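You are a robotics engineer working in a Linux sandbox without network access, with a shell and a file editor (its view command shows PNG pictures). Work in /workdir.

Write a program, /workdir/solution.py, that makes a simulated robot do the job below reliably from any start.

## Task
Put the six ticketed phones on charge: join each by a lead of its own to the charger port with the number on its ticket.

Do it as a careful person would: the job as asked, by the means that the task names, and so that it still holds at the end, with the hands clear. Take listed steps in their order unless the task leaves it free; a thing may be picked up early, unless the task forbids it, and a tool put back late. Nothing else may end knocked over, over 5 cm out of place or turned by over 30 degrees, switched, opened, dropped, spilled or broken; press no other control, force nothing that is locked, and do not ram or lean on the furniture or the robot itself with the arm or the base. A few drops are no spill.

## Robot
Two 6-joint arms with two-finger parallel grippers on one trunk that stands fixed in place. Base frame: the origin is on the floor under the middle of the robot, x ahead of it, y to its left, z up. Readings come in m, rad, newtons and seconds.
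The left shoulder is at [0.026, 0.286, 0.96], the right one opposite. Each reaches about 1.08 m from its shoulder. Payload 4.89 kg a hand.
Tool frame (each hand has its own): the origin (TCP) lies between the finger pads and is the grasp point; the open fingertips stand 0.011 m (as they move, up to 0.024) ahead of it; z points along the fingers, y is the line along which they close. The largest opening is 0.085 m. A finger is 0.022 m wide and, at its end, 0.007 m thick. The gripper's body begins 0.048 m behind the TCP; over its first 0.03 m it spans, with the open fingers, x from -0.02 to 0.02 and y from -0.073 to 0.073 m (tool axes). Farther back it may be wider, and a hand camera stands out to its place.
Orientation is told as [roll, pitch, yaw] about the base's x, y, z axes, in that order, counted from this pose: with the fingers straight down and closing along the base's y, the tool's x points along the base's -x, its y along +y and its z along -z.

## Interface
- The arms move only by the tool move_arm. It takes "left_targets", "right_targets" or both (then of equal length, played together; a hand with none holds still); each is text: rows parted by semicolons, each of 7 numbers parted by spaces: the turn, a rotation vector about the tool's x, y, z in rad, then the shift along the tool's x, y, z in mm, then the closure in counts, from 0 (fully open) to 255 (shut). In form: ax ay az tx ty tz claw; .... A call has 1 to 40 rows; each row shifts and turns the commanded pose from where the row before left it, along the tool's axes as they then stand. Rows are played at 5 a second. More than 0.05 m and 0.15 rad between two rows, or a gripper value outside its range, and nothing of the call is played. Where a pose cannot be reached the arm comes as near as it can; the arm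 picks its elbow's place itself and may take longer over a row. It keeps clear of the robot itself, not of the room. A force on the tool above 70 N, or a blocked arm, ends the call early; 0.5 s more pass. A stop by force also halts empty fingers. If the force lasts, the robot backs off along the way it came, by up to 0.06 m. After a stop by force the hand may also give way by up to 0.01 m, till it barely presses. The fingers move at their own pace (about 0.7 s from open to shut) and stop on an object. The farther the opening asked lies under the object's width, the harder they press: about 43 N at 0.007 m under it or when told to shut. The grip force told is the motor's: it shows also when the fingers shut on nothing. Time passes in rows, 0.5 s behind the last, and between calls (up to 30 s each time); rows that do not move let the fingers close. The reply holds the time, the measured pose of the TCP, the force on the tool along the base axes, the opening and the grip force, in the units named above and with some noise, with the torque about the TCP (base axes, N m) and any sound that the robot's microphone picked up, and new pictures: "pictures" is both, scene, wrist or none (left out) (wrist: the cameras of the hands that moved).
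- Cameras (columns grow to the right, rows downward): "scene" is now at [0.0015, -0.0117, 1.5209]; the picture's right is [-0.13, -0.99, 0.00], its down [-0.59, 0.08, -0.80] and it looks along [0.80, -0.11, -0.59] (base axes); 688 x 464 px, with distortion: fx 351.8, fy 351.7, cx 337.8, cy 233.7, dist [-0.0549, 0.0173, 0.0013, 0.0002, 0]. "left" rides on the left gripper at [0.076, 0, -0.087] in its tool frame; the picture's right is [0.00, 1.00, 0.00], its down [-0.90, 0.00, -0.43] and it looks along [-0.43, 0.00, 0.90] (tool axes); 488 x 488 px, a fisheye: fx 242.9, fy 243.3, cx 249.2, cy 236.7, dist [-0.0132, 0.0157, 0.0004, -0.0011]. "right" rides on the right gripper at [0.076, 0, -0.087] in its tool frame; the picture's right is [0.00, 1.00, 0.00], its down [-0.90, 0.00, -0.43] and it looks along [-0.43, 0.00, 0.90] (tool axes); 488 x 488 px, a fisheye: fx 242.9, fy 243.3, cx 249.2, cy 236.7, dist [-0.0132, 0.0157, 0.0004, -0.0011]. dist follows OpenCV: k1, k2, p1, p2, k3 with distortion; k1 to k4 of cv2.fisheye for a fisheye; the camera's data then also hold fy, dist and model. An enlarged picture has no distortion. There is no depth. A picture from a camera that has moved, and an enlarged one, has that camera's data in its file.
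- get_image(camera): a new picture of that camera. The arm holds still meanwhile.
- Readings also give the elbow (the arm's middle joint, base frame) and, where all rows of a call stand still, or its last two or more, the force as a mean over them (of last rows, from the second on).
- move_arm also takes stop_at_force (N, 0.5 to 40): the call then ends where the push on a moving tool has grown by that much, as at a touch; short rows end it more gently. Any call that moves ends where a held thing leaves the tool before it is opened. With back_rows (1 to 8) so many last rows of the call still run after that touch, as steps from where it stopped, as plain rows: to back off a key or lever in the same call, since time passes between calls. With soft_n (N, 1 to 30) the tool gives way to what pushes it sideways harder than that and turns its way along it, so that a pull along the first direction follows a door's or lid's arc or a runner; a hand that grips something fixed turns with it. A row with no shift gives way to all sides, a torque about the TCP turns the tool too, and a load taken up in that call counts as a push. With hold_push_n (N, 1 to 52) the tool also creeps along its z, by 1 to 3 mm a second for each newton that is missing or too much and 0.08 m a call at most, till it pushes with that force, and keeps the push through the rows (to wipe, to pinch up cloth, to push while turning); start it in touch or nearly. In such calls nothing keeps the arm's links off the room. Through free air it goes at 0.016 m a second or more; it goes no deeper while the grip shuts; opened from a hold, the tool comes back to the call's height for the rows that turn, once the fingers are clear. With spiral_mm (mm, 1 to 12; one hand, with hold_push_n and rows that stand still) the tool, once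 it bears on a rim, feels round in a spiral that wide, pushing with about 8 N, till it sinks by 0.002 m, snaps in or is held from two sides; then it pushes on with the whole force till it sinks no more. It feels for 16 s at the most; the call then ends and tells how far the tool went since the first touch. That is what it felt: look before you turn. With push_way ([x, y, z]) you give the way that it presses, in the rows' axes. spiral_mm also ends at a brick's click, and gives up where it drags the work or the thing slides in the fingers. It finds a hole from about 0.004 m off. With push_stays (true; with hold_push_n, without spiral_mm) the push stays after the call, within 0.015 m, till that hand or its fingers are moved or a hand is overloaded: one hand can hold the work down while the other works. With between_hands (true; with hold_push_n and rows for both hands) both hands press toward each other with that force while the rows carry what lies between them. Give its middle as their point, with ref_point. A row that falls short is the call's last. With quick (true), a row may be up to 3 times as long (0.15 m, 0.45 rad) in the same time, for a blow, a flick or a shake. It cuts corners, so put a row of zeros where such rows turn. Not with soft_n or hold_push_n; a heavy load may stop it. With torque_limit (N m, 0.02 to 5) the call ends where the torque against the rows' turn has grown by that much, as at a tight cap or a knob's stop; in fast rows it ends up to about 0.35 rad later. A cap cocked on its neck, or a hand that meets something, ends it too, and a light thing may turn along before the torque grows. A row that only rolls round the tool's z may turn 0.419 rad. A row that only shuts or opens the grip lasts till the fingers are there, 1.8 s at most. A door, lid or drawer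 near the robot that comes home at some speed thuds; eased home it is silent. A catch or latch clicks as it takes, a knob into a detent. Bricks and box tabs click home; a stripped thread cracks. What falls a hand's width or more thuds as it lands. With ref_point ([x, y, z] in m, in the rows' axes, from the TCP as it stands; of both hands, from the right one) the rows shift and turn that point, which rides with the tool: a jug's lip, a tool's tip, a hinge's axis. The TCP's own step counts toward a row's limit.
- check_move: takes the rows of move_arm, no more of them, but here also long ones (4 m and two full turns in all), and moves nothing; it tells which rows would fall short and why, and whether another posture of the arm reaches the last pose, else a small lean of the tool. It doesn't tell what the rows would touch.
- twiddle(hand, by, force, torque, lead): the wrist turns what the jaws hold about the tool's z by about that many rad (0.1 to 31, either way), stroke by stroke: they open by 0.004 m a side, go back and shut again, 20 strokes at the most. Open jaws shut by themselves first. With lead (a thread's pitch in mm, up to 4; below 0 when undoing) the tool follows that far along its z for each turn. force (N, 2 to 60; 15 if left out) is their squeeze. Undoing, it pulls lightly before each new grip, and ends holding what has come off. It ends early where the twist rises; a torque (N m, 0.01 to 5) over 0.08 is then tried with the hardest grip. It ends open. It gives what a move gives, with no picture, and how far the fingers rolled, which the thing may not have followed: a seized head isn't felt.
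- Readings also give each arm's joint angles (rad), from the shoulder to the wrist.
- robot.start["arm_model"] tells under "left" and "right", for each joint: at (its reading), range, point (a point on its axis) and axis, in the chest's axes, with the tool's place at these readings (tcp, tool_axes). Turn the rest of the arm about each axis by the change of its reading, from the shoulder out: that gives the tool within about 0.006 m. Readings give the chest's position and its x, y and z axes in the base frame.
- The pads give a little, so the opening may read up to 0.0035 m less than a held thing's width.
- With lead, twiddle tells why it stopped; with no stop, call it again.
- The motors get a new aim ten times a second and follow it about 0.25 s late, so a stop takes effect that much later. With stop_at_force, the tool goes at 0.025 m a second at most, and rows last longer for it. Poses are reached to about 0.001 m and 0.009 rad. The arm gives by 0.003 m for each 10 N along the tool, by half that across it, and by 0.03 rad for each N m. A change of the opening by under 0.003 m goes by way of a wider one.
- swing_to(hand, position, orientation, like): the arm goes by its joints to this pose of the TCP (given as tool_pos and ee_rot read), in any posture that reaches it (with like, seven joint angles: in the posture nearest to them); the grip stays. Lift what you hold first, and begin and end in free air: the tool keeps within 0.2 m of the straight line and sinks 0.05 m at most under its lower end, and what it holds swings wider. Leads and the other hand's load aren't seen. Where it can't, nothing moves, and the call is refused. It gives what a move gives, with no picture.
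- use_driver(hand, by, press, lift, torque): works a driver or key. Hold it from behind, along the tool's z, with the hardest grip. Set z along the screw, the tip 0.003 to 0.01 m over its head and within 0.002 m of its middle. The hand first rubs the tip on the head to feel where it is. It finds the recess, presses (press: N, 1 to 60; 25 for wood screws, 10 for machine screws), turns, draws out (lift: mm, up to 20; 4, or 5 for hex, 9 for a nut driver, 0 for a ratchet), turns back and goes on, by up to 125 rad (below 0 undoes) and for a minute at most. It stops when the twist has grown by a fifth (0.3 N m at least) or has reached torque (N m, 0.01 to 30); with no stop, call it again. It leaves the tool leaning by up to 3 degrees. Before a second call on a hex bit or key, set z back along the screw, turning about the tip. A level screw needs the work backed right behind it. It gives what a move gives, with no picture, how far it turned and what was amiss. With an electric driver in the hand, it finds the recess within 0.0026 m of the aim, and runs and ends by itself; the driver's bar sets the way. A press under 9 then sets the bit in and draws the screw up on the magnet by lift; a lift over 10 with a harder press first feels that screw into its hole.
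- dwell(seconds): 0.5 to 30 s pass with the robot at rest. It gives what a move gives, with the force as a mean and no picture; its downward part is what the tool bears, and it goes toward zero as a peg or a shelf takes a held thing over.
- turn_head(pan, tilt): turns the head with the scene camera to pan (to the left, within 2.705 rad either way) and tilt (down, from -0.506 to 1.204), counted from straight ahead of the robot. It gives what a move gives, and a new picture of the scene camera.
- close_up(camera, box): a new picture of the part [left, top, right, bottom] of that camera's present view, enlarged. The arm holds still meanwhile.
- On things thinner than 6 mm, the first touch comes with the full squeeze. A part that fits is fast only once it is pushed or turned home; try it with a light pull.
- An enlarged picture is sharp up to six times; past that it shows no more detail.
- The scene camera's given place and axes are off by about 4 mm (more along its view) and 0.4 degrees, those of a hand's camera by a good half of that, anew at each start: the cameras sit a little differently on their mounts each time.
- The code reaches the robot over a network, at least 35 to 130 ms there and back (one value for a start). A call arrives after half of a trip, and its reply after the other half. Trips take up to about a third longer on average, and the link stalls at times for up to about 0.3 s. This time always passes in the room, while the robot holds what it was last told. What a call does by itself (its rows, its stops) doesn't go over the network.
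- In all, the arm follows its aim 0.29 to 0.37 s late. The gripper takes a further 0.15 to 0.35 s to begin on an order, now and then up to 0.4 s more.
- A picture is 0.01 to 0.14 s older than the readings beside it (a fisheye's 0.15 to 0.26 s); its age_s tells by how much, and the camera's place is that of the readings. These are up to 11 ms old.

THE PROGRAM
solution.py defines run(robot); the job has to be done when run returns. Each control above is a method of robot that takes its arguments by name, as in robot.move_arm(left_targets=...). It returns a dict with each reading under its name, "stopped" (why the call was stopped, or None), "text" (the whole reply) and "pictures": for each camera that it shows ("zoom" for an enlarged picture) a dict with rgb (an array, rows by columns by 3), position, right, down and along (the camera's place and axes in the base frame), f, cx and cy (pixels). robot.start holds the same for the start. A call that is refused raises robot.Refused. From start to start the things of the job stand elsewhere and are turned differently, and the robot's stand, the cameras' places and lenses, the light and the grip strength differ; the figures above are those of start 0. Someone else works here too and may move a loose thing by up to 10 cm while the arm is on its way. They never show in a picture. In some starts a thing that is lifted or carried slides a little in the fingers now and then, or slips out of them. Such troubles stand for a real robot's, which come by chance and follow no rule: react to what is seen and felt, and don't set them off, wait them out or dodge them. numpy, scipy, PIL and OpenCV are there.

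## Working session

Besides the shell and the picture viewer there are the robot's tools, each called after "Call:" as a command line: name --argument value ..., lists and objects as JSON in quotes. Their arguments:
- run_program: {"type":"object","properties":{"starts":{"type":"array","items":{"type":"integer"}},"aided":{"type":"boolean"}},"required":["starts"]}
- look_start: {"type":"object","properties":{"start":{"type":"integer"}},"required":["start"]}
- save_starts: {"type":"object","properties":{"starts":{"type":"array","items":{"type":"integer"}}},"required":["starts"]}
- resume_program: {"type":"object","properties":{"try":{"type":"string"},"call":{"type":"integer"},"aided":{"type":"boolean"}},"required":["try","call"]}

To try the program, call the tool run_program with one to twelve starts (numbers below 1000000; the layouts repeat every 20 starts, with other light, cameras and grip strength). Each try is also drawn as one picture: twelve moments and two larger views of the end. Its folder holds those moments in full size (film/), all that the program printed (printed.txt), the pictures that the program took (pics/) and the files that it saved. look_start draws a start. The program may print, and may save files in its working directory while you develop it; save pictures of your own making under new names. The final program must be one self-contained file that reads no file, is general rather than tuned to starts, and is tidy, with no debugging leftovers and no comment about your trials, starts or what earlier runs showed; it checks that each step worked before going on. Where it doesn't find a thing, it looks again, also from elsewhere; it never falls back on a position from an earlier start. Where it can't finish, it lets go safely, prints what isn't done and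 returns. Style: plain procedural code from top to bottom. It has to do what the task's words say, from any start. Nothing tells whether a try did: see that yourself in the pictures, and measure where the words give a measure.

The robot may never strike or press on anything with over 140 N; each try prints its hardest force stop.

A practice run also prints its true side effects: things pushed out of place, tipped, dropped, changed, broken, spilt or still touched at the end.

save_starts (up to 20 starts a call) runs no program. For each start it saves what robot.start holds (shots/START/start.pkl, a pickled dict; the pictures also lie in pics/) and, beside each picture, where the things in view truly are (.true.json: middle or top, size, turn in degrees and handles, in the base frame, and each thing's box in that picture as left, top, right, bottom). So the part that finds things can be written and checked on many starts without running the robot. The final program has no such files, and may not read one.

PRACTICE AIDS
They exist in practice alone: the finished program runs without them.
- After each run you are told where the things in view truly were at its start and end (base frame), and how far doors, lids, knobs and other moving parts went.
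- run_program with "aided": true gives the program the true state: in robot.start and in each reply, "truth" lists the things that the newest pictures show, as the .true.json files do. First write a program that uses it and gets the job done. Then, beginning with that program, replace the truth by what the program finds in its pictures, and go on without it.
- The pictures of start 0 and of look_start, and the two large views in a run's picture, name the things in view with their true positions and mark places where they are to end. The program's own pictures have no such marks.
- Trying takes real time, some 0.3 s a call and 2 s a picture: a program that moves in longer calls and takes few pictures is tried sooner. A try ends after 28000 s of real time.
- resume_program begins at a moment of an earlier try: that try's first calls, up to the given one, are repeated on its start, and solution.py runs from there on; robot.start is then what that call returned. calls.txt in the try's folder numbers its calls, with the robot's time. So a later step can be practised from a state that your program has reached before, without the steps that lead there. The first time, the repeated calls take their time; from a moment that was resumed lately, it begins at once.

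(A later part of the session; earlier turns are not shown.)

```bash
cd /workdir && cat src/d_station* src/e_plugs*
```

```text
# ================================================================ finding and reading the station
def digit_template(digit, size, step):
    """A dark digit with a pale margin, at the scale of a grid."""
    fine = cv2.resize(DIGITS[digit], (round(size["width"] / step) * 4, round(size["height"] / step) * 4))
    margin = 4 * max(1, round(0.003 / step))
    fine = np.pad(fine, ((margin, margin), (2 * margin, 2 * margin)))
    return 1 - cv2.resize(fine, None, fx=0.25, fy=0.25, interpolation=cv2.INTER_AREA)


def match(image, template):
    """Normalised correlation with the template's middle at each pixel."""
    rows, cols = template.shape
    padded = cv2.copyMakeBorder(image, rows // 2, (rows - 1) // 2, cols // 2, (cols - 1) // 2,
                                cv2.BORDER_REPLICATE)
    return cv2.matchTemplate(padded, template, cv2.TM_CCOEFF_NORMED)


def ticket_row(pic, centre):
    """The station's pose from the row of six ticket digits, or None."""
    step, best = 0.002, (0, None, None, None)
    templates = [digit_template(d, TICKET_DIGIT, step) for d in range(6)]
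    shifts = np.round(-PHONE_Y / step).astype(int)
    for yaw in np.radians(np.arange(-21, 22, 3)):
        points = flat_grid(centre, yaw, 1.3, 0.6, step)
        rgb, seen = sample(pic, points)
        likeness = np.max([match(rgb.mean(2), t) for t in templates], 0) * seen
        wide = cv2.dilate(likeness, np.ones((7, 7)))
        row, col, score = peak(np.mean([np.roll(wide, -s, 1) for s in shifts], 0))
        if score > best[0]:
            best = (score, points, likeness, (row, col))
    score, points, likeness, place = best
    if score < 0.6:
        return None
    found = []
    for shift in shifts:
        part, r0, c0 = window(likeness, place[0], place[1] + shift, 8, 8)
        if part.size == 0 or part.max() < 0.45:
            return None
        row, col, _ = peak(part)
        found.append(grid_point(points, r0 + row, c0 + col))
    slope, middle = np.polyfit(PHONE_Y, np.array(found), 1)
    yaw = np.arctan2(-slope[0], slope[1])
    note("row score %.2f scale %.3f" % (score, np.linalg.norm(slope)))  #DBG
    return dict(origin=middle - about_z(yaw) @ [TICKET_DIGIT["x"], 0, TICKET_DIGIT["z"]], yaw=yaw)


def digit_scores(pic, station, y, size, dark):
    """How much the digit printed at this place looks like each of 1 to 6."""
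    step = size["height"] / 80
    centre = in_base(station, size["x"], y, size["z"])
    rgb, _ = sample(pic, flat_grid(centre, station["yaw"], 2.2 * size["width"], 1.6 * size["height"], step))
    grey = rgb.mean(2)
    low, high = np.percentile(window(grey, grey.shape[0] / 2, grey.shape[1] / 2, 36, 22)[0], [8, 92])
    ink = (grey < (low + high) / 2) == dark
    _, labels, stats, middles = cv2.connectedComponentsWithStats(ink.astype(np.uint8))
    fitting = [k for k in range(1, len(stats)) if 60 < stats[k, 3] < 100 and stats[k, 4] > 400
               and abs(middles[k, 0] / grey.shape[1] - 0.5) < 0.22]
    if not fitting:
        return np.zeros(6)
    k = min(fitting, key=lambda k: abs(middles[k, 0] / grey.shape[1] - 0.5))
    left, top, width, height = stats[k, :4]
    shape = cv2.resize((labels == k)[top:top + height, left:left + width].astype(np.float32), (10, 14),
                       interpolation=cv2.INTER_AREA)
    return np.nan_to_num([np.corrcoef(shape.ravel(), d.ravel())[0, 1] for d in DIGITS])


def numbers_from(scores, least):
    """Give each of six digits a different number; None if the reading is doubtful."""
    scores = np.array(scores)
    rows, cols = linear_sum_assignment(-scores)
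    note("digits", cols + 1, np.round(scores[rows, cols], 2), np.round(np.sort(scores, 1)[:, -2], 2))  #DBG
    return [int(c) + 1 for c in cols] if np.sort(scores[rows, cols])[1] > least else None


def find_station(robot, pan, tilt):
    """Find the station in one view of the head camera and read the tickets and the port numbers."""
    view = robot.turn_head(pan=pan, tilt=tilt)["pictures"]["scene"]
    centre = about_z(pan / 2) @ [0.78, 0, TABLE_GUESS + TICKET_DIGIT["z"]]
    station = ticket_row(scene_picture(robot, view, outline(centre, pan / 2, 1.0, 0.4)), centre)
    if station is None:
        return None
    tickets = []
    for rack in (PHONE_Y[:3], PHONE_Y[3:]):
        middle = in_base(station, TICKET_DIGIT["x"], rack[1], TICKET_DIGIT["z"])
        pic = scene_picture(robot, view, outline(middle, station["yaw"], 0.25, 0.1))
        tickets += [digit_scores(pic, station, y, TICKET_DIGIT, True) for y in rack]
    middle = in_base(station, PORT_DIGIT["x"], 0, PORT_DIGIT["z"])
    pic = scene_picture(robot, view, outline(middle, station["yaw"], 0.2, 0.1))
    station["tickets"] = numbers_from(tickets, 0.6)
    station["port_numbers"] = numbers_from([digit_scores(pic, station, y, PORT_DIGIT, False) for y in PORT_Y], 0.3)
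    return station if station["tickets"] and station["port_numbers"] else None


def box_sum(image, width, height, step):
    """Sum of an image over a centred box whose sides need not be whole pixels."""
    sides = []
    for half in (width / 2 / step, height / 2 / step):
        at = np.arange(-np.ceil(half), np.ceil(half) + 1)
        sides.append(np.clip(half + 0.5 - np.abs(at), 0, 1).astype(np.float32))
    return cv2.sepFilter2D(image, -1, *sides, borderType=cv2.BORDER_REPLICATE) * step ** 2


def socket_map(pic, centre, yaw, kind, width, height):
    """How much each point of an upright face looks like a socket: dark within a pale rim."""
    step = 0.00015
    points = grid(centre, -about_z(yaw)[:, 1], np.array([0, 0, -1.0]), width, height, step)
    rgb, seen = sample(pic, points)
    light = np.log(rgb.mean(2) + 8)
    w, h = PLUGS[kind]["socket_inside"]
    sizes = [(w + grow, h + grow) for grow in (-0.0018, 0, 0.0014, 0.003)]
    sums = [box_sum(light, a, b, step) for a, b in sizes]
    inner, rim, outer = [(sums[i + 1] - sums[i]) / (np.prod(sizes[i + 1]) - np.prod(sizes[i])) for i in range(3)]
    score = np.minimum(rim - inner, 1) + (rim - outer if kind == "large" else 0)
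    return points, score * seen, step


def find_socket(pic, guess, yaw, kind, slack):
    """The point of the face through guess at which a socket shows, and how plainly it does."""
    points, score, step = socket_map(pic, guess, yaw, kind, 2 * slack + 0.02, 2 * slack + 0.012)
    reach = round(slack / step)
    part, r0, c0 = window(score, score.shape[0] // 2, score.shape[1] // 2, reach, reach)
    row, col, value = peak(part)
    return grid_point(points, r0 + row, c0 + col), value


def find_ports(pic, station, slack):
    """Points on the lines of sight to those of the charger's ports that show in a picture. The station may
    be up to slack away from where it is thought to be."""
    rows = []
    for depth in np.arange(-slack, slack + 0.001, 0.004):
        centre = in_base(station, depth, 0, PLUGS["large"]["socket_z"])
        points, score, step = socket_map(pic, centre, station["yaw"], "large", 0.16 + 2 * slack, 0.012 + 2 * slack)
        shifts, reach = np.round(-PORT_Y / step).astype(int), round(slack / step)
        wide = cv2.dilate(score, np.ones((25, 25)))
        together = np.mean([np.roll(wide, -s, 1) for s in shifts], 0)
        part, r0, c0 = window(together, score.shape[0] // 2, score.shape[1] // 2, reach, reach)
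        row, col, likeness = peak(part)
        ports = []
        for shift in shifts:
            part, r1, c1 = window(score, r0 + row, c0 + col + shift, 30, 30)
            r, c, value = peak(part)
            if value > 0.25:
                ports.append(grid_point(points, r1 + r, c1 + c))
        rows.append((likeness, ports))
    note("ports", len(max(rows, key=lambda row: row[0])[1]), "%.2f" % max(r[0] for r in rows), int(np.argmax([r[0] for r in rows])) - len(rows) // 2)  #DBG
    return max(rows, key=lambda row: row[0])[1]


def fit_station(station, sightings):
    """Fit the station's pose and each hand camera's mounting error to the ports seen."""
    def misses(x):
        pose = dict(origin=x[:3], yaw=x[3])
        errors = dict(zip(HANDS, x[4:].reshape(2, 6)))
        out = [x[4:] / np.tile([0.003] * 3 + [0.004] * 3, 2), [(x[2] - TABLE_GUESS) / 0.005]]
        ports = np.array([in_base(pose, 0, y, PLUGS["large"]["socket_z"]) for y in PORT_Y])
        for hand, pic, pixels in sightings:
            size = np.linalg.norm(ports - pic["position"], axis=1)[:, None] / pic["f"]
            miss = ((project(corrected(pic, errors[hand]), ports) - pixels) * size / 0.00015).ravel()
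            out.append(miss / (1 + miss ** 2 / 4) ** 0.4)
        return np.concatenate(out)

    fit = least_squares(misses, [*station["origin"], station["yaw"]] + [0.0] * 12, x_scale=0.001)
    note("fit", 1000 * fit.x, "rms %.2f" % np.sqrt(np.mean(fit.fun[13:] ** 2)))  #DBG
    return (dict(origin=fit.x[:3], yaw=fit.x[3]), dict(zip(HANDS, fit.x[4:].reshape(2, 6))),
            np.sqrt(np.mean(fit.fun ** 2)))


def calibrate(robot, arms, station, hand, sightings):
    """Look at the ports from several sides with one hand; true if they fit the charger's shape."""
    arm = arms[hand]
    side = 1 if hand == "left" else -1
    good = 0
    for yaw, pitch, distance, lean in ((-0.7, -0.65, 0.22, 0.2), (-0.1, -0.85, 0.19, 0.25),
                                       (0.5, -0.5, 0.22, 0.1), (0, -0.2, 0.19, 0.05)):
        target = in_base(station, 0, 0, PLUGS["large"]["socket_z"])
        axes = tool_axes(station["yaw"] + side * yaw, pitch)
        place = viewing_place(arm, target, axes, distance, lean)
        place[2] = max(place[2], station["origin"][2] + 0.1)
        play(robot, arm, leg_rows(arm, place, axes) + still_rows(arm, 3))
        pic = hand_picture(robot, arm, outline(target, station["yaw"], 0.17 if sightings else 0.23, 0.05))
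        ports = find_ports(pic, station, 0.012 if sightings else 0.036)
        if len(ports) < 6:
            continue
        sighting = (hand, pic["uncorrected"], project(pic, ports))
        pose, errors, miss = fit_station(station, sightings + [sighting])
        if miss < 2.5:
            good += 1
            sightings.append(sighting)
            station.update(pose)
            for name in HANDS:
                arms[name]["mount_error"] = errors[name]
    return good >= 3


def front_picture(robot, arm, target, yaw, width):
    """A slanting picture of the station's front round a point."""
    axes = tool_axes(yaw, -0.5)
    play(robot, arm, leg_rows(arm, viewing_place(arm, target, axes, 0.22, 0.15), axes) + still_rows(arm, 3))
    return hand_picture(robot, arm, outline(target, yaw, width, 0.03))


def find_phone_sockets(robot, arm, station, phone_y):
    """The sockets of one rack's phones: where they show, else where the rack's shape puts them."""
    yaw, height = station["yaw"], PLUGS["small"]["socket_z"]
    pic = front_picture(robot, arm, in_base(station, 0, phone_y[1], height), yaw, 0.2)
    sockets = []
    for y in phone_y:
        socket = in_base(station, 0, y, height)
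        point, value = find_socket(pic, socket, yaw, "small", 0.004)
        if value > 0.25:
            socket = seen_at(pic, point, socket[2])
        note("socket", 1000 * (in_station(station, socket) - [0, y, height]), value)  #DBG
        sockets.append(socket)
    return sockets


# ================================================================ finding plugs on the table
def ramp(values, low, high):
    return np.clip((values - low) / (high - low), 0, 1)


def pixel_rays(pic):
    rows, cols = np.indices(pic["rgb"].shape[:2])
    rays = np.stack([(cols - pic["cx"]) / pic["f"], (rows - pic["cy"]) / pic["f"], np.ones(rows.shape)], -1)
    return rays @ camera_axes(pic).T


def box_corners(centre, yaw, size):
    signs = np.array([(i, j, k) for i in (-1, 1) for j in (-1, 1) for k in (-1, 1)])
    return centre + (signs * np.array(size) / 2) @ about_z(yaw).T


def table_mask(pic, station, seated):
    """Pixels that look at the open table: not at the station, a seated plug or the fingers."""
    rays = pixel_rays(pic)
    mask = rays[..., 2] < -0.2
    drop = np.minimum(rays[..., 2:], -0.2)
    for height in (0.0, 0.045):
        depth = (station["origin"][2] + height - pic["position"][2]) / drop
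        points = in_station(station, pic["position"] + rays * depth)
        mask &= (points[..., 0] < -0.003) | (np.abs(points[..., 1]) > STATION_HALF_WIDTH)
        if height == 0:
            mask &= np.abs(points[..., 1]) < TABLE_HALF_WIDTH + 0.05
    eye = pic["tool_axes"].T @ (pic["position"] - pic["tool_pos"])
    sight = rays @ pic["tool_axes"]
    mask &= eye[0] + sight[..., 0] * (FINGERTIP - eye[2]) / np.maximum(sight[..., 2], 0.01) > 0.012
    mask = mask.astype(np.uint8)
    for kind, socket in seated:
        size = np.array([BODY_LENGTH + 0.004, PLUGS[kind]["width"] + 0.002, PLUGS[kind]["height"] + 0.002])
        corners = box_corners(socket - about_z(station["yaw"])[:, 0] * BODY_LENGTH / 2, station["yaw"], size)
        if np.all((corners - pic["position"]) @ pic["along"] > 0.02):
            cv2.fillConvexPoly(mask, cv2.convexHull(project(pic, corners).astype(np.int32)), 0)
    return mask > 0


def colour_maps(pic, mask):
    """Per pixel, from 0 to 1: how much it has each lead's colour, and how much it is not bare table."""
    logs = np.log(cv2.GaussianBlur(pic["rgb"].astype(np.float32), (0, 0), 0.8) + 10)
    light, red, blue = logs.mean(2), logs[..., 0] - logs[..., 1], logs[..., 2] - logs[..., 1]
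    if mask.sum() < 2000:
        return {name: np.zeros_like(light) for name in (*LEADS, "any")}
    wood = mask & (red - blue >= np.percentile((red - blue)[mask], 35))
    light, red, blue = [channel - np.median(channel[wood]) for channel in (light, red, blue)]
    bare = (mask & (np.hypot(red, blue) < 0.06) & (light > -0.6)).astype(np.float32)
    blur = 0.015 * pic["f"] / (pic["position"][2] - TABLE_GUESS) / 4
    coarse = [cv2.resize(bare * channel, None, fx=0.25, fy=0.25, interpolation=cv2.INTER_AREA)
              for channel in (1, light, red, blue)]
    weight, *sums = [cv2.GaussianBlur(channel, (0, 0), blur) for channel in coarse]
    light, red, blue = [channel - cv2.resize(total / (weight + 0.01), channel.shape[::-1])
                        for channel, total in zip((light, red, blue), sums)]
    light += 0.15 * ramp(pic["rgb"].min(2).astype(np.float32), 245, 254)  # burnt out: paler than it reads
    tint = np.hypot(red, blue)
    maps = {}
    for name, (a, b) in LEAD_TINTS.items():
        along = (red * a + blue * b) / np.hypot(a, b)
        maps[name] = ramp(along / np.hypot(a, b), 0.3, 0.55) * ramp(along / (tint + 1e-6), 0.8, 0.9)
    neutral = ramp(tint, 0.36, 0.26)
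    cold = ramp(blue - red, 0.05, 0.12) * ramp(blue, 0.0, 0.05) * neutral
    maps["white"] = cold * ramp(light, -0.02, 0.12)
    maps["grey"] = cold * ramp(light, 0.17, 0.06) * ramp(light, -0.65, -0.45)
    no_shadow = np.maximum(ramp(blue - red, 0, 0.06), ramp(light, -0.9, -1.2))
    maps["black"] = neutral * ramp(light, -0.45, -0.7) * no_shadow
    maps["any"] = np.max([*maps.values(), cold, ramp(tint, 0.15, 0.25)], 0)
    return {name: (chart * mask).astype(np.float32) for name, chart in maps.items()}


def look_up(chart, pic, points):
    """Values of a picture-sized chart at points in space, 0 outside the picture."""
    uv = project(pic, points).astype(np.float32)
    return cv2.remap(chart, uv[..., 0], uv[..., 1], cv2.INTER_LINEAR, borderValue=0)


def plug_probes(plug, eye, band):
    """Points just inside (weight above 0) and outside (below 0) of a plug's outline as seen from
    eye, in the plug's frame: origin in the middle of its body, x toward the tip. Of a plug in a
    socket only the rear part stands against the table."""
    colour, kind = plug["colour"], plug["kind"]
    w, top, half = PLUGS[kind]["width"] / 2, PLUGS[kind]["height"] / 2 - 0.0004, BODY_LENGTH / 2
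    pale = {"white": 1.5, "grey": 0.8}.get(colour, 0)  # pale flanks take on the table's tint
    foot = top * (max(pale - 0.7 * plug.get("in_socket", 0), 0) - 0.8)
    tip = half + PLUGS[kind]["metal_length"]
    probes = []
    for side in (-1, 1):
        z = foot if side * eye[1] > w else top
        for x in np.linspace(-0.8, 0.8, 7) * half:
            probes += [(x, side * (w - band), z, 1), (x, side * (w + band), z, -1)]
        z = foot if -eye[0] > half else top
        for y in (0.62 * w, 0.8 * w):
            probes += [(band - half, side * y, z, 1), (-band - half, side * (y + 0.0006), z, -1)]
        z = foot if eye[0] > half else top
        for y, beyond in ((0.3 * w, -0.4), (0.82 * w, -1)):
            probes += [(half - band, side * y, z, 1), (half + band, side * y, z, beyond)]
        for back in (0.006, 0.009, 0.012):
            probes += [(-half - back, 0, 0, 0.7), (-half - back, side * 0.006, 0, -0.7)]
        probes += [(tip + 0.004, side * 0.001, 0, -1), (0, side * 0.002, top, 1)]
    probes = np.array([probe for probe in probes if probe[0] < -0.002 or not plug.get("in_socket")])
    return probes[:, :3], probes[:, 3] / probes[probes[:, 3] > 0, 3].sum()


def best_pose(chart, pic, plug, shifts, turns, band):
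    """The plug at that one of all these shifts and turns at which it fits its colour's chart best."""
    moves = np.array([(a, b, 0) for a in shifts for b in shifts])
    best = dict(plug, score=-1)
    for yaw in plug["yaw"] + turns:
        axes = about_z(yaw)
        points, weights = plug_probes(plug, axes.T @ (pic["position"] - plug["centre"]), band)
        scores = look_up(chart, pic, plug["centre"] + (moves[:, None] + points[None]) @ axes.T) @ weights
        if scores.max() > best["score"]:
            centre = plug["centre"] + axes @ moves[scores.argmax()]
            best.update(score=float(scores.max()), centre=centre, yaw=wrap(yaw))
    return best


def lead_chart(pic, colour, place, blur=0.0004):
    """A lead's colour map, partly set where another lead may hide it, blurred by a length at a place."""
    others = np.max([pic["maps"][name] for name in LEADS if name != colour], 0)
    pixels = blur * pic["f"] / np.linalg.norm(place - pic["position"])
    return cv2.GaussianBlur(np.maximum(pic["maps"][colour], 0.4 * others), (0, 0), pixels)


def refine_pose(chart, pic, plug):
    for reach, turn, band in ((0.002, 0.12, 0.0013), (0.0007, 0.04, 0.001)):
        plug = best_pose(chart, pic, plug, np.linspace(-reach, reach, 9), np.linspace(-turn, turn, 7), band)
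    return plug


def find_plugs(pic, colour, table_z):
    """The loose plugs of one colour in a picture, each fitted as either kind."""
    rows, cols = pic["rgb"].shape[:2]
    middle = seen_at(pic, pic["position"] + pixel_rays(pic)[rows // 2, cols // 2], table_z + 0.006)
    span = min(0.6, 1.5 * cols * np.linalg.norm(middle - pic["position"]) / pic["f"])
    points = flat_grid(middle, 0, span, span, 0.001)
    disc = cv2.getStructuringElement(cv2.MORPH_ELLIPSE, (13, 13)).astype(np.float32)
    narrow = cv2.morphologyEx(look_up(pic["maps"][colour], pic, points), cv2.MORPH_TOPHAT, np.ones((31, 31)))
    solid = cv2.GaussianBlur(cv2.filter2D(narrow, -1, disc / disc.sum()), (0, 0), 2.5)
    chart = lead_chart(pic, colour, middle)
    found = []
    for _ in range(7):
        row, col, value = peak(solid)
        if value < 0.34:
            break
        cv2.circle(solid, (round(col), round(row)), 17, 0, -1)
        fits = {}
        for kind in PLUGS:
            centre = np.array([*grid_point(points, row, col)[:2], table_z + PLUGS[kind]["height"] / 2])
            plug = best_pose(chart, pic, dict(colour=colour, kind=kind, centre=centre, yaw=0.0),
                             np.linspace(-0.009, 0.009, 13), np.radians(np.arange(0, 360, 10)), 0.0018)
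            fits[kind] = refine_pose(chart, pic, plug)
        best = max(fits.values(), key=lambda plug: plug["score"])
        if best["score"] > 0.4 and in_view(pic, outline(best["centre"], best["yaw"], 0.022, 0.036)):
            found.append((best["score"], best["centre"], fits))
    kept = []
    for _, centre, fits in sorted(found, key=lambda entry: -entry[0]):
        if all(np.linalg.norm(centre - other) > 0.013 for other, _ in kept):
            kept.append((centre, fits))
    return [fits for _, fits in kept]


def seat_of(job, pic, end):
    """A plug as it sits in its socket, and how far it stands out."""
    yaw = job["station"]["yaw"]
    home = end["socket"] - heading(yaw) * BODY_LENGTH / 2
    chart = lead_chart(pic, end["colour"], home)
    plug = dict(colour=end["colour"], kind=end["kind"], centre=home, yaw=yaw, in_socket=True)
    plug = best_pose(chart, pic, plug, np.linspace(-0.007, 0.007, 15), np.linspace(-0.24, 0.24, 7), 0.0018)
    plug = refine_pose(chart, pic, plug)
    return plug, heading(yaw) @ (home - plug["centre"]) - PLUGS[end["kind"]]["flush"]


# ================================================================ choosing a grip
def follow_cable(pic, plug, table_z, length):
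    """Points 3 mm apart along a plug's cable, from the boot on and as far as it shows, with their headings."""
    point, yaw = seen_at(pic, plug["centre"] - 0.02 * heading(plug["yaw"]), table_z + 0.0025), plug["yaw"]
    chart = lead_chart(pic, plug["colour"], point, 0.001)
    turns, ahead = np.linspace(-0.4, 0.4, 17), np.linspace(0.002, 0.012, 6)
    course = [(point, yaw)]
    for _ in range(round(length / 0.003)):
        probes = point - heading(yaw + turns)[:, None] * ahead[:, None]
        scores = look_up(chart, pic, probes).mean(1) - 0.15 * np.abs(turns)
        if scores.max() < 0.3:
            break
        yaw += turns[scores.argmax()]
        point = point - 0.003 * heading(yaw)
        course.append((point, yaw))
    return course


def clutter_round(job, pic, plug, course):
    """Points round a plug, one for each square millimetre: those taken by other things, those taken by
    things taller than a cable on the table, those barred by the station, and those on top of the lead."""
    shape, station = PLUGS[plug["kind"]], job["station"]
    flat = flat_grid(at_height(plug["centre"] - 0.04 * heading(plug["yaw"]), station["origin"][2]),
                     plug["yaw"], 0.14, 0.14, 0.001)
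    along, across, _ = np.moveaxis((flat - plug["centre"]) @ about_z(plug["yaw"]), -1, 0)
    body = (np.abs(across) < shape["width"] / 2) & (np.abs(along) < BODY_LENGTH / 2)
    lead = body | (np.abs(across) < np.where(along > 0, shape["width"], BOOT_WIDTH) / 2) & (np.abs(along) < 0.021)
    for point, _ in course:
        lead |= np.linalg.norm((flat - point)[..., :2], axis=-1) < 0.0022
    distance = 0.001 * cv2.distanceTransform((~lead).astype(np.uint8), cv2.DIST_L2, 5)

    low, top = flat + [0, 0, 0.003], flat + [0, 0, shape["height"]]
    own = cv2.dilate(look_up(pic["maps"][plug["colour"]], pic, low), np.ones((3, 3))) > 0.3
    taken = (look_up(pic["maps"]["any"], pic, low) > 0.5) & (distance > np.where(own, 0.0048, 0.0021))
    disc = cv2.getStructuringElement(cv2.MORPH_ELLIPSE, (7, 7))
    tall = cv2.morphologyEx(taken.astype(np.uint8), cv2.MORPH_OPEN, disc) > 0
    for end in job["ends"]:
        if end["seated"]:
            tall |= taken & (np.linalg.norm(low - end["socket"], axis=-1) < 0.1)
    unseen = look_up(pic["mask"].astype(np.float32), pic, low) < 0.5
    others = np.max([pic["maps"][name] for name in LEADS if name != plug["colour"]], 0)
    hidden = others * (pic["maps"][plug["colour"]] < 0.3)
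    inner = (np.abs(across) < shape["width"] / 2 - 0.0005) & (np.abs(along) < BODY_LENGTH / 2 - 0.0015)
    x, y, _ = np.moveaxis(in_station(station, flat), -1, 0)
    return dict(taken=flat[taken | unseen], tall=flat[tall | unseen],
                barred=flat[(x > -0.003) & (np.abs(y) < STATION_HALF_WIDTH)],
                on_body=flat[inner & (look_up(hidden, pic, top) > 0.5)],
                on_cable=[look_up(hidden, pic, point[None, None])[0, 0] > 0.5 for point, _ in course])


def choose_grip(job, pic, plug, tried):
    """Where along a plug or its cable, and how far over the table, the fingers meet the least clutter.
    A grip that is fit for plugging in is called true; the others serve to bring the plug into the clear."""
    course = follow_cable(pic, plug, job["station"]["origin"][2], 0.078)
    clutter = clutter_round(job, pic, plug, course)
    places = [(shift, plug["centre"] + shift * heading(plug["yaw"]), plug["yaw"],
               PLUGS[plug["kind"]]["width"] if shift > -0.0245 else BOOT_WIDTH, 0)
              for shift in np.arange(-30, 4) * 0.001]
    places += [(-0.02 - 0.003 * i, *course[i], CABLE_WIDTH, 20 * any(clutter["on_cable"][:i]))
               for i in range(4, len(course) - 3)]
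    grips = []
    for shift, point, yaw, width, crossed in places:
        swept = [FINGER_WIDTH / 2 + 0.001, width / 2 + FINGER_PLAY + FINGER_THICKNESS + 0.001, 1]
        taken, tall, barred, on_body = [np.all(np.abs((clutter[name] - point) @ about_z(yaw)) < swept, 1).sum()
                                        for name in ("taken", "tall", "barred", "on_body")]
        cost = 500 * abs(shift + 0.005) + crossed + tall + 2 * max(on_body - 8, 0) + 200 * (barred > 0)
        grip = dict(shift=shift, point=point, yaw=yaw, width=width, true=False)
        if -0.0105 < shift < -0.0025:
            grips.append(dict(grip, lift=PLUGS[plug["kind"]]["height"] - GRIP_DEPTH, cost=cost + taken, true=True))
            grips.append(dict(grip, lift=0.0042, cost=cost + 14 + tall + 0.05 * taken))
        else:
            grips.append(dict(grip, lift=0.001 if width > CABLE_WIDTH else 0.0003, cost=cost + 12 + taken))
    for grip in grips:
        grip["cost"] += 20 * sum(old["lift"] == grip["lift"] and abs(old["shift"] - grip["shift"]) < 0.008
                                 for old in tried)
    grip = min(grips, key=lambda grip: grip["cost"])
    grip["true"] &= abs(wrap(plug["yaw"] - job["station"]["yaw"])) < 2.0
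    grip["covered"] = len(clutter["on_body"]) > 8
    grip["course"] = course  #DBG
    return grip


def cable_grip(job, pic, colour, near, keep_off):
    """Place and heading of a stretch of a lead's cable that has room for the fingers on both sides, near a
    point but outside the circles of keep_off; None if there is none."""
    step, best = 0.001, (170, None)
    centre = at_height(near, job["station"]["origin"][2] + CABLE_WIDTH / 2)
    for yaw in job["station"]["yaw"] + np.radians(np.arange(-90, 90, 12)):
        points = flat_grid(centre, yaw, 0.22, 0.22, step)
        line = box_sum(look_up(pic["maps"][colour], pic, points), 0.0025, 0.02, step) / (0.0025 * 0.02)
        taken = 1 - look_up(pic["mask"] - pic["maps"]["any"], pic, points)
        beside = 1e6 * (box_sum(taken, 0.028, 0.026, step) - box_sum(taken, 0.008, 0.026, step))
        cost = beside + 200 * (1 - line) + 800 * np.linalg.norm(points - centre, axis=-1)
        for place, radius in keep_off:
            cost += 200 * (np.linalg.norm((points - place)[..., :2], axis=-1) < radius)
        row, col = np.unravel_index(cost.argmin(), cost.shape)
        if cost[row, col] < best[0]:
            best = (cost[row, col], (points[row, col], yaw))
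    note("cable", colour, float(best[0]))  #DBG
    return best[1]


def roomy_spot(job, pic, end):
    """The place near a plug's own in the row where the picture shows the most room to lay and grip it."""
    station, step = job["station"], 0.002
    points = flat_grid(end["row"] + [0, 0, 0.003], station["yaw"], 0.2, 0.16, step)
    taken = 1 - look_up(pic["mask"] - pic["maps"]["any"], pic, points)
    cost = 1e6 * box_sum(taken, 0.042, 0.044, step) + 1500 * np.linalg.norm(points - end["row"], axis=-1)
    x, y, _ = np.moveaxis(in_station(station, points), -1, 0)
    cost += 1000 * ((x > ROW_X + 0.001) | (x < -0.13) | (np.abs(y) > STATION_HALF_WIDTH))
    return points.reshape(-1, 3)[cost.argmin()] - [0, 0, 0.003]
```

```bash
cd /workdir && cat src/f_search* src/g_grip*
```

```text
# ================================================================ looking for a plug
def rise(job, arm):
    """Rows that lift the tool straight up to where it clears everything on the table."""
    height = job["station"]["origin"][2] + TRAVEL_HEIGHT
    return leg_rows(arm, at_height(arm["pos"], height), step=0.03) if arm["pos"][2] < height - 0.005 else []


def change_hand(job, hand):
    """Park the arm that is at work, unless it is the one wanted."""
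    if job["hand"] not in (None, hand):
        arm = job["arms"][job["hand"]]
        play(job["robot"], arm, rise(job, arm) + leg_rows(arm, PARK[arm["hand"]], tool_axes(0)))
    job["hand"] = hand
    return job["arms"].get(hand)


def take_arm(job, *places):
    """The arm that reaches all these places most easily."""
    def reach(hand):
        far = max(np.linalg.norm(place[:2] - job["arms"][hand]["column"]) for place in places)
        return far - (0.05 if hand == job["hand"] and far < 0.86 else 0)

    return change_hand(job, min(HANDS, key=reach))


def table_picture(job, arm, target, yaw, view):
    """A picture of the table round a target from above, with its colour maps."""
    distance, lean, size, back = VIEWS[view]
    target, axes = at_height(target, job["station"]["origin"][2]), tool_axes(yaw)
    rows = rise(job, arm) + leg_rows(arm, viewing_place(arm, target, axes, distance, lean), axes)
    play(job["robot"], arm, rows + still_rows(arm, 2))
    pic = hand_picture(job["robot"], arm, outline(target - back * heading(yaw), yaw, size, size))
    seated = [(end["kind"], end["socket"]) for end in job["ends"] if end["seated"] and view != "seat"]
    pic["mask"] = table_mask(pic, job["station"], seated)
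    pic["maps"] = colour_maps(pic, pic["mask"])
    job["picture"] = pic
    event("wide" if view == "wide" else "close", pic["index"], seated)  #DBG
    return pic


def note_plugs(job, pic, colours):
    """Update where the loose plugs of these colours lie and how they can be gripped. Gives those seen."""
    def near(end, plug, distance):
        return end["seen"] is not None and np.linalg.norm(end["seen"]["centre"] - plug["centre"]) < distance

    seen = []
    for colour in colours:
        ends = [end for end in job["ends"] if end["colour"] == colour and not end["seated"]]
        found = find_plugs(pic, colour, job["station"]["origin"][2]) if ends else []
        gains = np.zeros((len(ends), len(found) + 2))
        for i, end in enumerate(ends):
            for j, fits in enumerate(found):
                plug = fits[end["kind"]]
                gains[i, j] = plug["score"] - 0.7 + 0.25 * near(end, plug, 0.025)
                if len(ends) == 1:
                    gains[i, j] += 0.1
                else:
                    partner = ends[1 - i]
                    gains[i, j] += plug["score"] - fits[partner["kind"]]["score"] - 0.3 * near(partner, plug, 0.012)
        for i, j in zip(*linear_sum_assignment(-gains)):
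            if gains[i, j] > 0:
                plug = found[j][ends[i]["kind"]]
                if in_view(pic, outline(plug["centre"], plug["yaw"], 0.05, 0.06)) or not near(ends[i], plug, 0.004):
                    ends[i]["seen"] = dict(plug, grip=choose_grip(job, pic, plug, ends[i]["tried"]))
                seen.append((colour, plug["kind"]))
                event("seen", pic["index"], colour, plug["kind"], ends[i]["seen"], gains[i, j])  #DBG
    return seen


def search_places(station):
    return [in_base(station, x, y, 0) for x in (-0.1, -0.2) for y in (-0.28, -0.09, 0.09, 0.28)]


def survey(job):
    """Look over the table for the loose plugs."""
    for number, place in enumerate(search_places(job["station"])):
        if number < 4 or not all(end["seen"] for end in job["ends"]):
            note_plugs(job, table_picture(job, take_arm(job, place), place, job["station"]["yaw"], "wide"), LEADS)


def hand_yaw(job, yaw):
    """The tool's yaw for a plug with this heading: the same, or the opposite if it points back."""
    turn = wrap(yaw - job["station"]["yaw"])
    return job["station"]["yaw"] + (turn if abs(turn) < 2.0 else wrap(turn + np.pi))


def look_closely(job, end, goal):
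    """Hover over a plug until it lies square under the camera. Gives the arm, or None if it is not there."""
    for _ in range(3):
        guess = end["seen"]
        arm = take_arm(job, guess["centre"] + 0.03 * heading(guess["yaw"]), goal)
        arm["claw"] = claw_for(PLUGS[end["kind"]]["width"] + 2 * FINGER_PLAY)
        pic = table_picture(job, arm, guess["centre"], hand_yaw(job, guess["yaw"]), "plug")
        if (end["colour"], end["kind"]) not in note_plugs(job, pic, [end["colour"]]):
            return None
        plug = end["seen"]
        if np.linalg.norm(plug["centre"] - guess["centre"]) < 0.014 and abs(wrap(plug["yaw"] - guess["yaw"])) < 0.6:
            break
    return arm


def locate(job, end, goal):
    """Look for a plug where it was last seen, then round that place, then all over the table.
    Gives the arm that hovers over it, or None."""
    arm = look_closely(job, end, goal) if end["seen"] else None
    last = end["seen"]["centre"] if end["seen"] else end["row"]
    for place in [last] + sorted(search_places(job["station"]), key=lambda place: np.linalg.norm(place - last)):
        if arm:
            break
        note("search", end["colour"], end["kind"])  #DBG
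        pic = table_picture(job, take_arm(job, place, goal), place, job["station"]["yaw"], "wide")
        if (end["colour"], end["kind"]) in note_plugs(job, pic, LEADS):
            arm = look_closely(job, end, goal)
    return arm


# ================================================================ gripping and moving things
def opening_of(arm):
    return arm["reply"][arm["hand"] + "_opening"]


def holds(arm):
    return opening_of(arm) > 0.0008 and arm["claw"] == SHUT


def jammed(arm, opening):
    """Whether something keeps the fingers farther apart than they were told to be."""
    return opening_of(arm) > opening + 0.0015 or arm["reply"][arm["hand"] + "_grip_force"] > 2


def let_go(job, arm, opening):
    """Open the fingers and rise. They open wider, low down, if a plug has turned and jams between them."""
    low = arm["pos"]
    for wanted in opening + np.array([0, 0.01, 0.02]):
        arm["claw"] = claw_for(wanted)
        play(job["robot"], arm, still_rows(arm))
        if not jammed(arm, wanted):
            play(job["robot"], arm, rise(job, arm) or still_rows(arm))
            if not jammed(arm, wanted):
                return
            play(job["robot"], arm, leg_rows(arm, low, step=0.006), stop_at_force=3)
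        note("JAM", 1000 * wanted, 1000 * opening_of(arm))  #DBG


def pinch(job, arm, tips, yaw, width, leeway):
    """Lower the fingertips to a point, astride a thing this wide, and shut them. They may stop up to
    leeway too high. True if they then hold something, False if they shut on nothing, None if they were
    kept from the point; in the last two cases the hand is left free and up."""
    robot, place = job["robot"], tips + [0, 0, FINGERTIP]
    arm["claw"] = claw_for(width + 2 * FINGER_PLAY)
    above = at_height(place, job["station"]["origin"][2] + TRAVEL_HEIGHT - 0.007)
    play(robot, arm, leg_rows(arm, above, tool_axes(yaw)))
    if not arm["reply"]["stopped"]:
        play(robot, arm, leg_rows(arm, place + [0, 0, 0.011], step=0.008), stop_at_force=3)
        trim(robot, arm, place + [0, 0, 0.011], [0.0025, 0.0013, 0.002])
    if not arm["reply"]["stopped"]:
        play(robot, arm, leg_rows(arm, place, count=4), stop_at_force=3)
        trim(robot, arm, place, [0.004, 0.004, 0.0009])
    short = measured_pose(arm["reply"], arm["hand"])[0] - place
    note("pinch", 1000 * short)  #DBG
    held = None
    if np.linalg.norm(short[:2]) < 0.006 and short[2] < leeway:
        arm["claw"] = SHUT
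        play(robot, arm, still_rows(arm))
        note("opening", 1000 * opening_of(arm), arm["reply"][arm["hand"] + "_grip_force"])  #DBG
        held = bool(holds(arm))
    if not held:
        let_go(job, arm, width + 2 * FINGER_PLAY)
    return held


def grasp(job, arm, plug):
    """Take a loose plug by its chosen grip. Gives how it is held, or None: the body's middle in the tool's
    frame, the tool's turn from the station's heading at which the plug has that heading, and whether the
    hold is fit for plugging in."""
    grip, shape, station = plug["grip"], PLUGS[plug["kind"]], job["station"]
    tips = at_height(grip["point"], station["origin"][2] + grip["lift"])
    yaw = hand_yaw(job, grip["yaw"])
    height = CABLE_WIDTH if grip["width"] == CABLE_WIDTH else shape["height"]
    if not pinch(job, arm, tips, yaw, grip["width"], height - grip["lift"] - 0.0008):
        return None
    pos, axes = measured_pose(arm["reply"], arm["hand"])
    middle = axes.T @ (plug["centre"] - pos)
    middle[1] = (axes.T @ (plug["centre"] - grip["point"]))[1]
    deep = pos[2] - FINGERTIP - tips[2] < 0.0018
    return dict(middle=middle, turn=wrap(yaw - station["yaw"]) - wrap(plug["yaw"] - station["yaw"]),
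                true=grip["true"] and deep and -0.002 < opening_of(arm) - shape["width"] < 0.0012)


def carry(job, arm, place, axes):
    """Take the held plug over the cables to above a place; true if it got there and is still held."""
    height = job["station"]["origin"][2] + CARRY_HEIGHT
    rows = leg_rows(arm, at_height(arm["pos"], height), step=0.015)
    rows += leg_rows(arm, at_height(place, height), axes, step=0.025)
#DBG{
    if FAULTS and RNG[0].random() < FAULTS:
        k = int(RNG[0].integers(2, len(rows) + 1))
        note("SLIP", k, len(rows))
        job["robot"].move_arm(**{arm["hand"] + "_targets": ";".join(rows[:k])}, stop_at_force=6)
        job["robot"].move_arm(**{arm["hand"] + "_targets": "0 0 0 0 0 0 180"})
        r = job["robot"].move_arm(**{arm["hand"] + "_targets": "0 0 0 0 0 0 180;0 0 0 0 0 0 180;0 0 0 0 0 0 255;0 0 0 0 0 0 255;0 0 0 0 0 0 255"})
        arm["reply"] = r
        arm["pos"], arm["axes"] = measured_pose(r, arm["hand"])
        return False
#DBG}
    play(job["robot"], arm, rows, stop_at_force=6)
    return holds(arm) and not arm["reply"]["stopped"]


def put_down(job, arm, height):
    """Lower what is held until the tool is at a height or it touches, and leave it there."""
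    if holds(arm):
        play(job["robot"], arm, leg_rows(arm, at_height(arm["pos"], height), step=0.003), stop_at_force=3)
    let_go(job, arm, opening_of(arm) + 2 * FINGER_PLAY)


def lay_down(job, arm, end, hold, spot):
    """Put the held plug on the table, pointing at the station, with its cable trailing behind it."""
    plug, yaw = end["seen"], job["station"]["yaw"]
    turn = np.clip(hold["turn"], -1.7, 1.7)
    axes = tool_axes(yaw + turn)
    place = at_height(spot, plug["centre"][2]) - axes @ hold["middle"]
    if holds(arm) and carry(job, arm, place - 0.02 * heading(yaw), axes):
        play(job["robot"], arm, leg_rows(arm, place + [0, 0, 0.012], step=0.012), stop_at_force=6)
    centre = at_height(arm["pos"] + arm["axes"] @ hold["middle"], plug["centre"][2])
    end["seen"] = dict(plug, centre=centre, yaw=yaw + turn - hold["turn"])
    put_down(job, arm, place[2])


def move_cable(job, arm, point, yaw, shift, lift):
    """Pick a cable up at a point and put it down a little way off."""
    if pinch(job, arm, at_height(point, job["station"]["origin"][2] + 0.0003), yaw, CABLE_WIDTH, 0.0025):
        start = arm["pos"]
        rows = leg_rows(arm, start + [0, 0, lift], step=0.008)
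        play(job["robot"], arm, rows + leg_rows(arm, start + shift + [0, 0, lift], step=0.008), stop_at_force=4)
        put_down(job, arm, start[2] + 0.003)


def uncover(job, arm, end):
    """Move aside the cable that lies on a plug; false if it is not free to be moved."""
    plug, station = end["seen"], job["station"]
    pic = table_picture(job, arm, plug["centre"], station["yaw"], "wide")
    points = flat_grid(plug["centre"], plug["yaw"], 0.02, 0.028, 0.001)
    shares = {colour: look_up(pic["maps"][colour], pic, points) for colour in LEADS if colour != end["colour"]}
    colour = max(shares, key=lambda colour: shares[colour].sum())
    others = [other for other in job["ends"] if other["colour"] == colour]
    if shares[colour].sum() < 15 or any(other["seated"] for other in others):
        return False
    keep_off = [(plug["centre"], 0.02)] + [(other["seen"]["centre"], 0.07) for other in others if other["seen"]]
    found = cable_grip(job, pic, colour, plug["centre"], keep_off)
    if found is None:
        return False
    point, yaw = found
    across = heading(yaw + np.pi / 2)
    side = (np.average(points.reshape(-1, 3), 0, shares[colour].ravel()) - plug["centre"]) @ across
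    note("UNCOVER", end["colour"], end["kind"], colour, 1000 * in_station(station, point), float(yaw), 1000 * side)  #DBG
    move_cable(job, arm, point, yaw, np.copysign(0.04, side) * across, 0.025)
    return True


def draw_out(job, end):
    """Draw a lead a little way along its cable, to bring a plug that hides or is wedged into the open."""
    station = job["station"]
    last = end["seen"]["centre"] if end["seen"] else end["row"]
    middle = in_base(station, -0.11, in_station(station, last)[1], 0)
    arm = take_arm(job, middle, last)
    pic = table_picture(job, arm, middle, station["yaw"], "wide")
    keep_off = [(last, 0.035)] + end["drawn"][-1:]
    for other in job["ends"]:
        if other["colour"] == end["colour"] and other is not end and other["seen"]:
            course = follow_cable(pic, other["seen"], station["origin"][2], 0.15 if other["seated"] else 0.1)
            keep_off += [(point, 0.012) for point, _ in course[::4]]
            keep_off += [(other["socket"], 0.11)] * other["seated"]
    found = cable_grip(job, pic, end["colour"], last, keep_off)
    if found:
        point, yaw = found
        end["drawn"].append((point, 0.03))
        shift = np.copysign(0.04, (point - last) @ heading(yaw)) * heading(yaw)
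        if in_station(station, last + shift)[0] < -0.17:
            shift = 0.04 * heading(station["yaw"])
        note("DRAW", end["colour"], end["kind"], 1000 * in_station(station, point), float(yaw))  #DBG
        move_cable(job, arm, point, yaw, shift, 0.02)
    else:
        end["drawn"] = []


def take_up(job, arm, end):
    """Grip the plug under the hand, or work it free first. Gives how it is held, or None."""
    plug = end["seen"]
    grip = plug["grip"]
    note("GRIP", end["colour"], end["kind"], arm["hand"], 1000 * in_station(job["station"], plug["centre"])[:2], float(plug["yaw"]), "s%.0f l%.0f t%d c%.0f cov%d" % (1000 * grip["shift"], 1000 * grip["lift"], grip["true"], grip["cost"], grip["covered"]))  #DBG
    end["uncovering"] = grip["covered"] and not end["uncovering"]
    if end["uncovering"] and uncover(job, arm, end):
        return None
    if grip["cost"] > 85:
        end["tried"] = []
        draw_out(job, end)
        return None
    hold = grasp(job, arm, plug)
    end["tried"] = [] if hold else end["tried"] + [grip]
    overhung = any(other["seated"] and np.linalg.norm(other["socket"] - plug["centre"]) < 0.05
                   for other in job["ends"])
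    if hold and grip["shift"] < -0.015 and (grip["covered"] or overhung):
        back = arm["pos"] - 0.03 * heading(grip["yaw"]) + [0, 0, 0.005]
        play(job["robot"], arm, leg_rows(arm, back, step=0.006), stop_at_force=3)
    return hold
```

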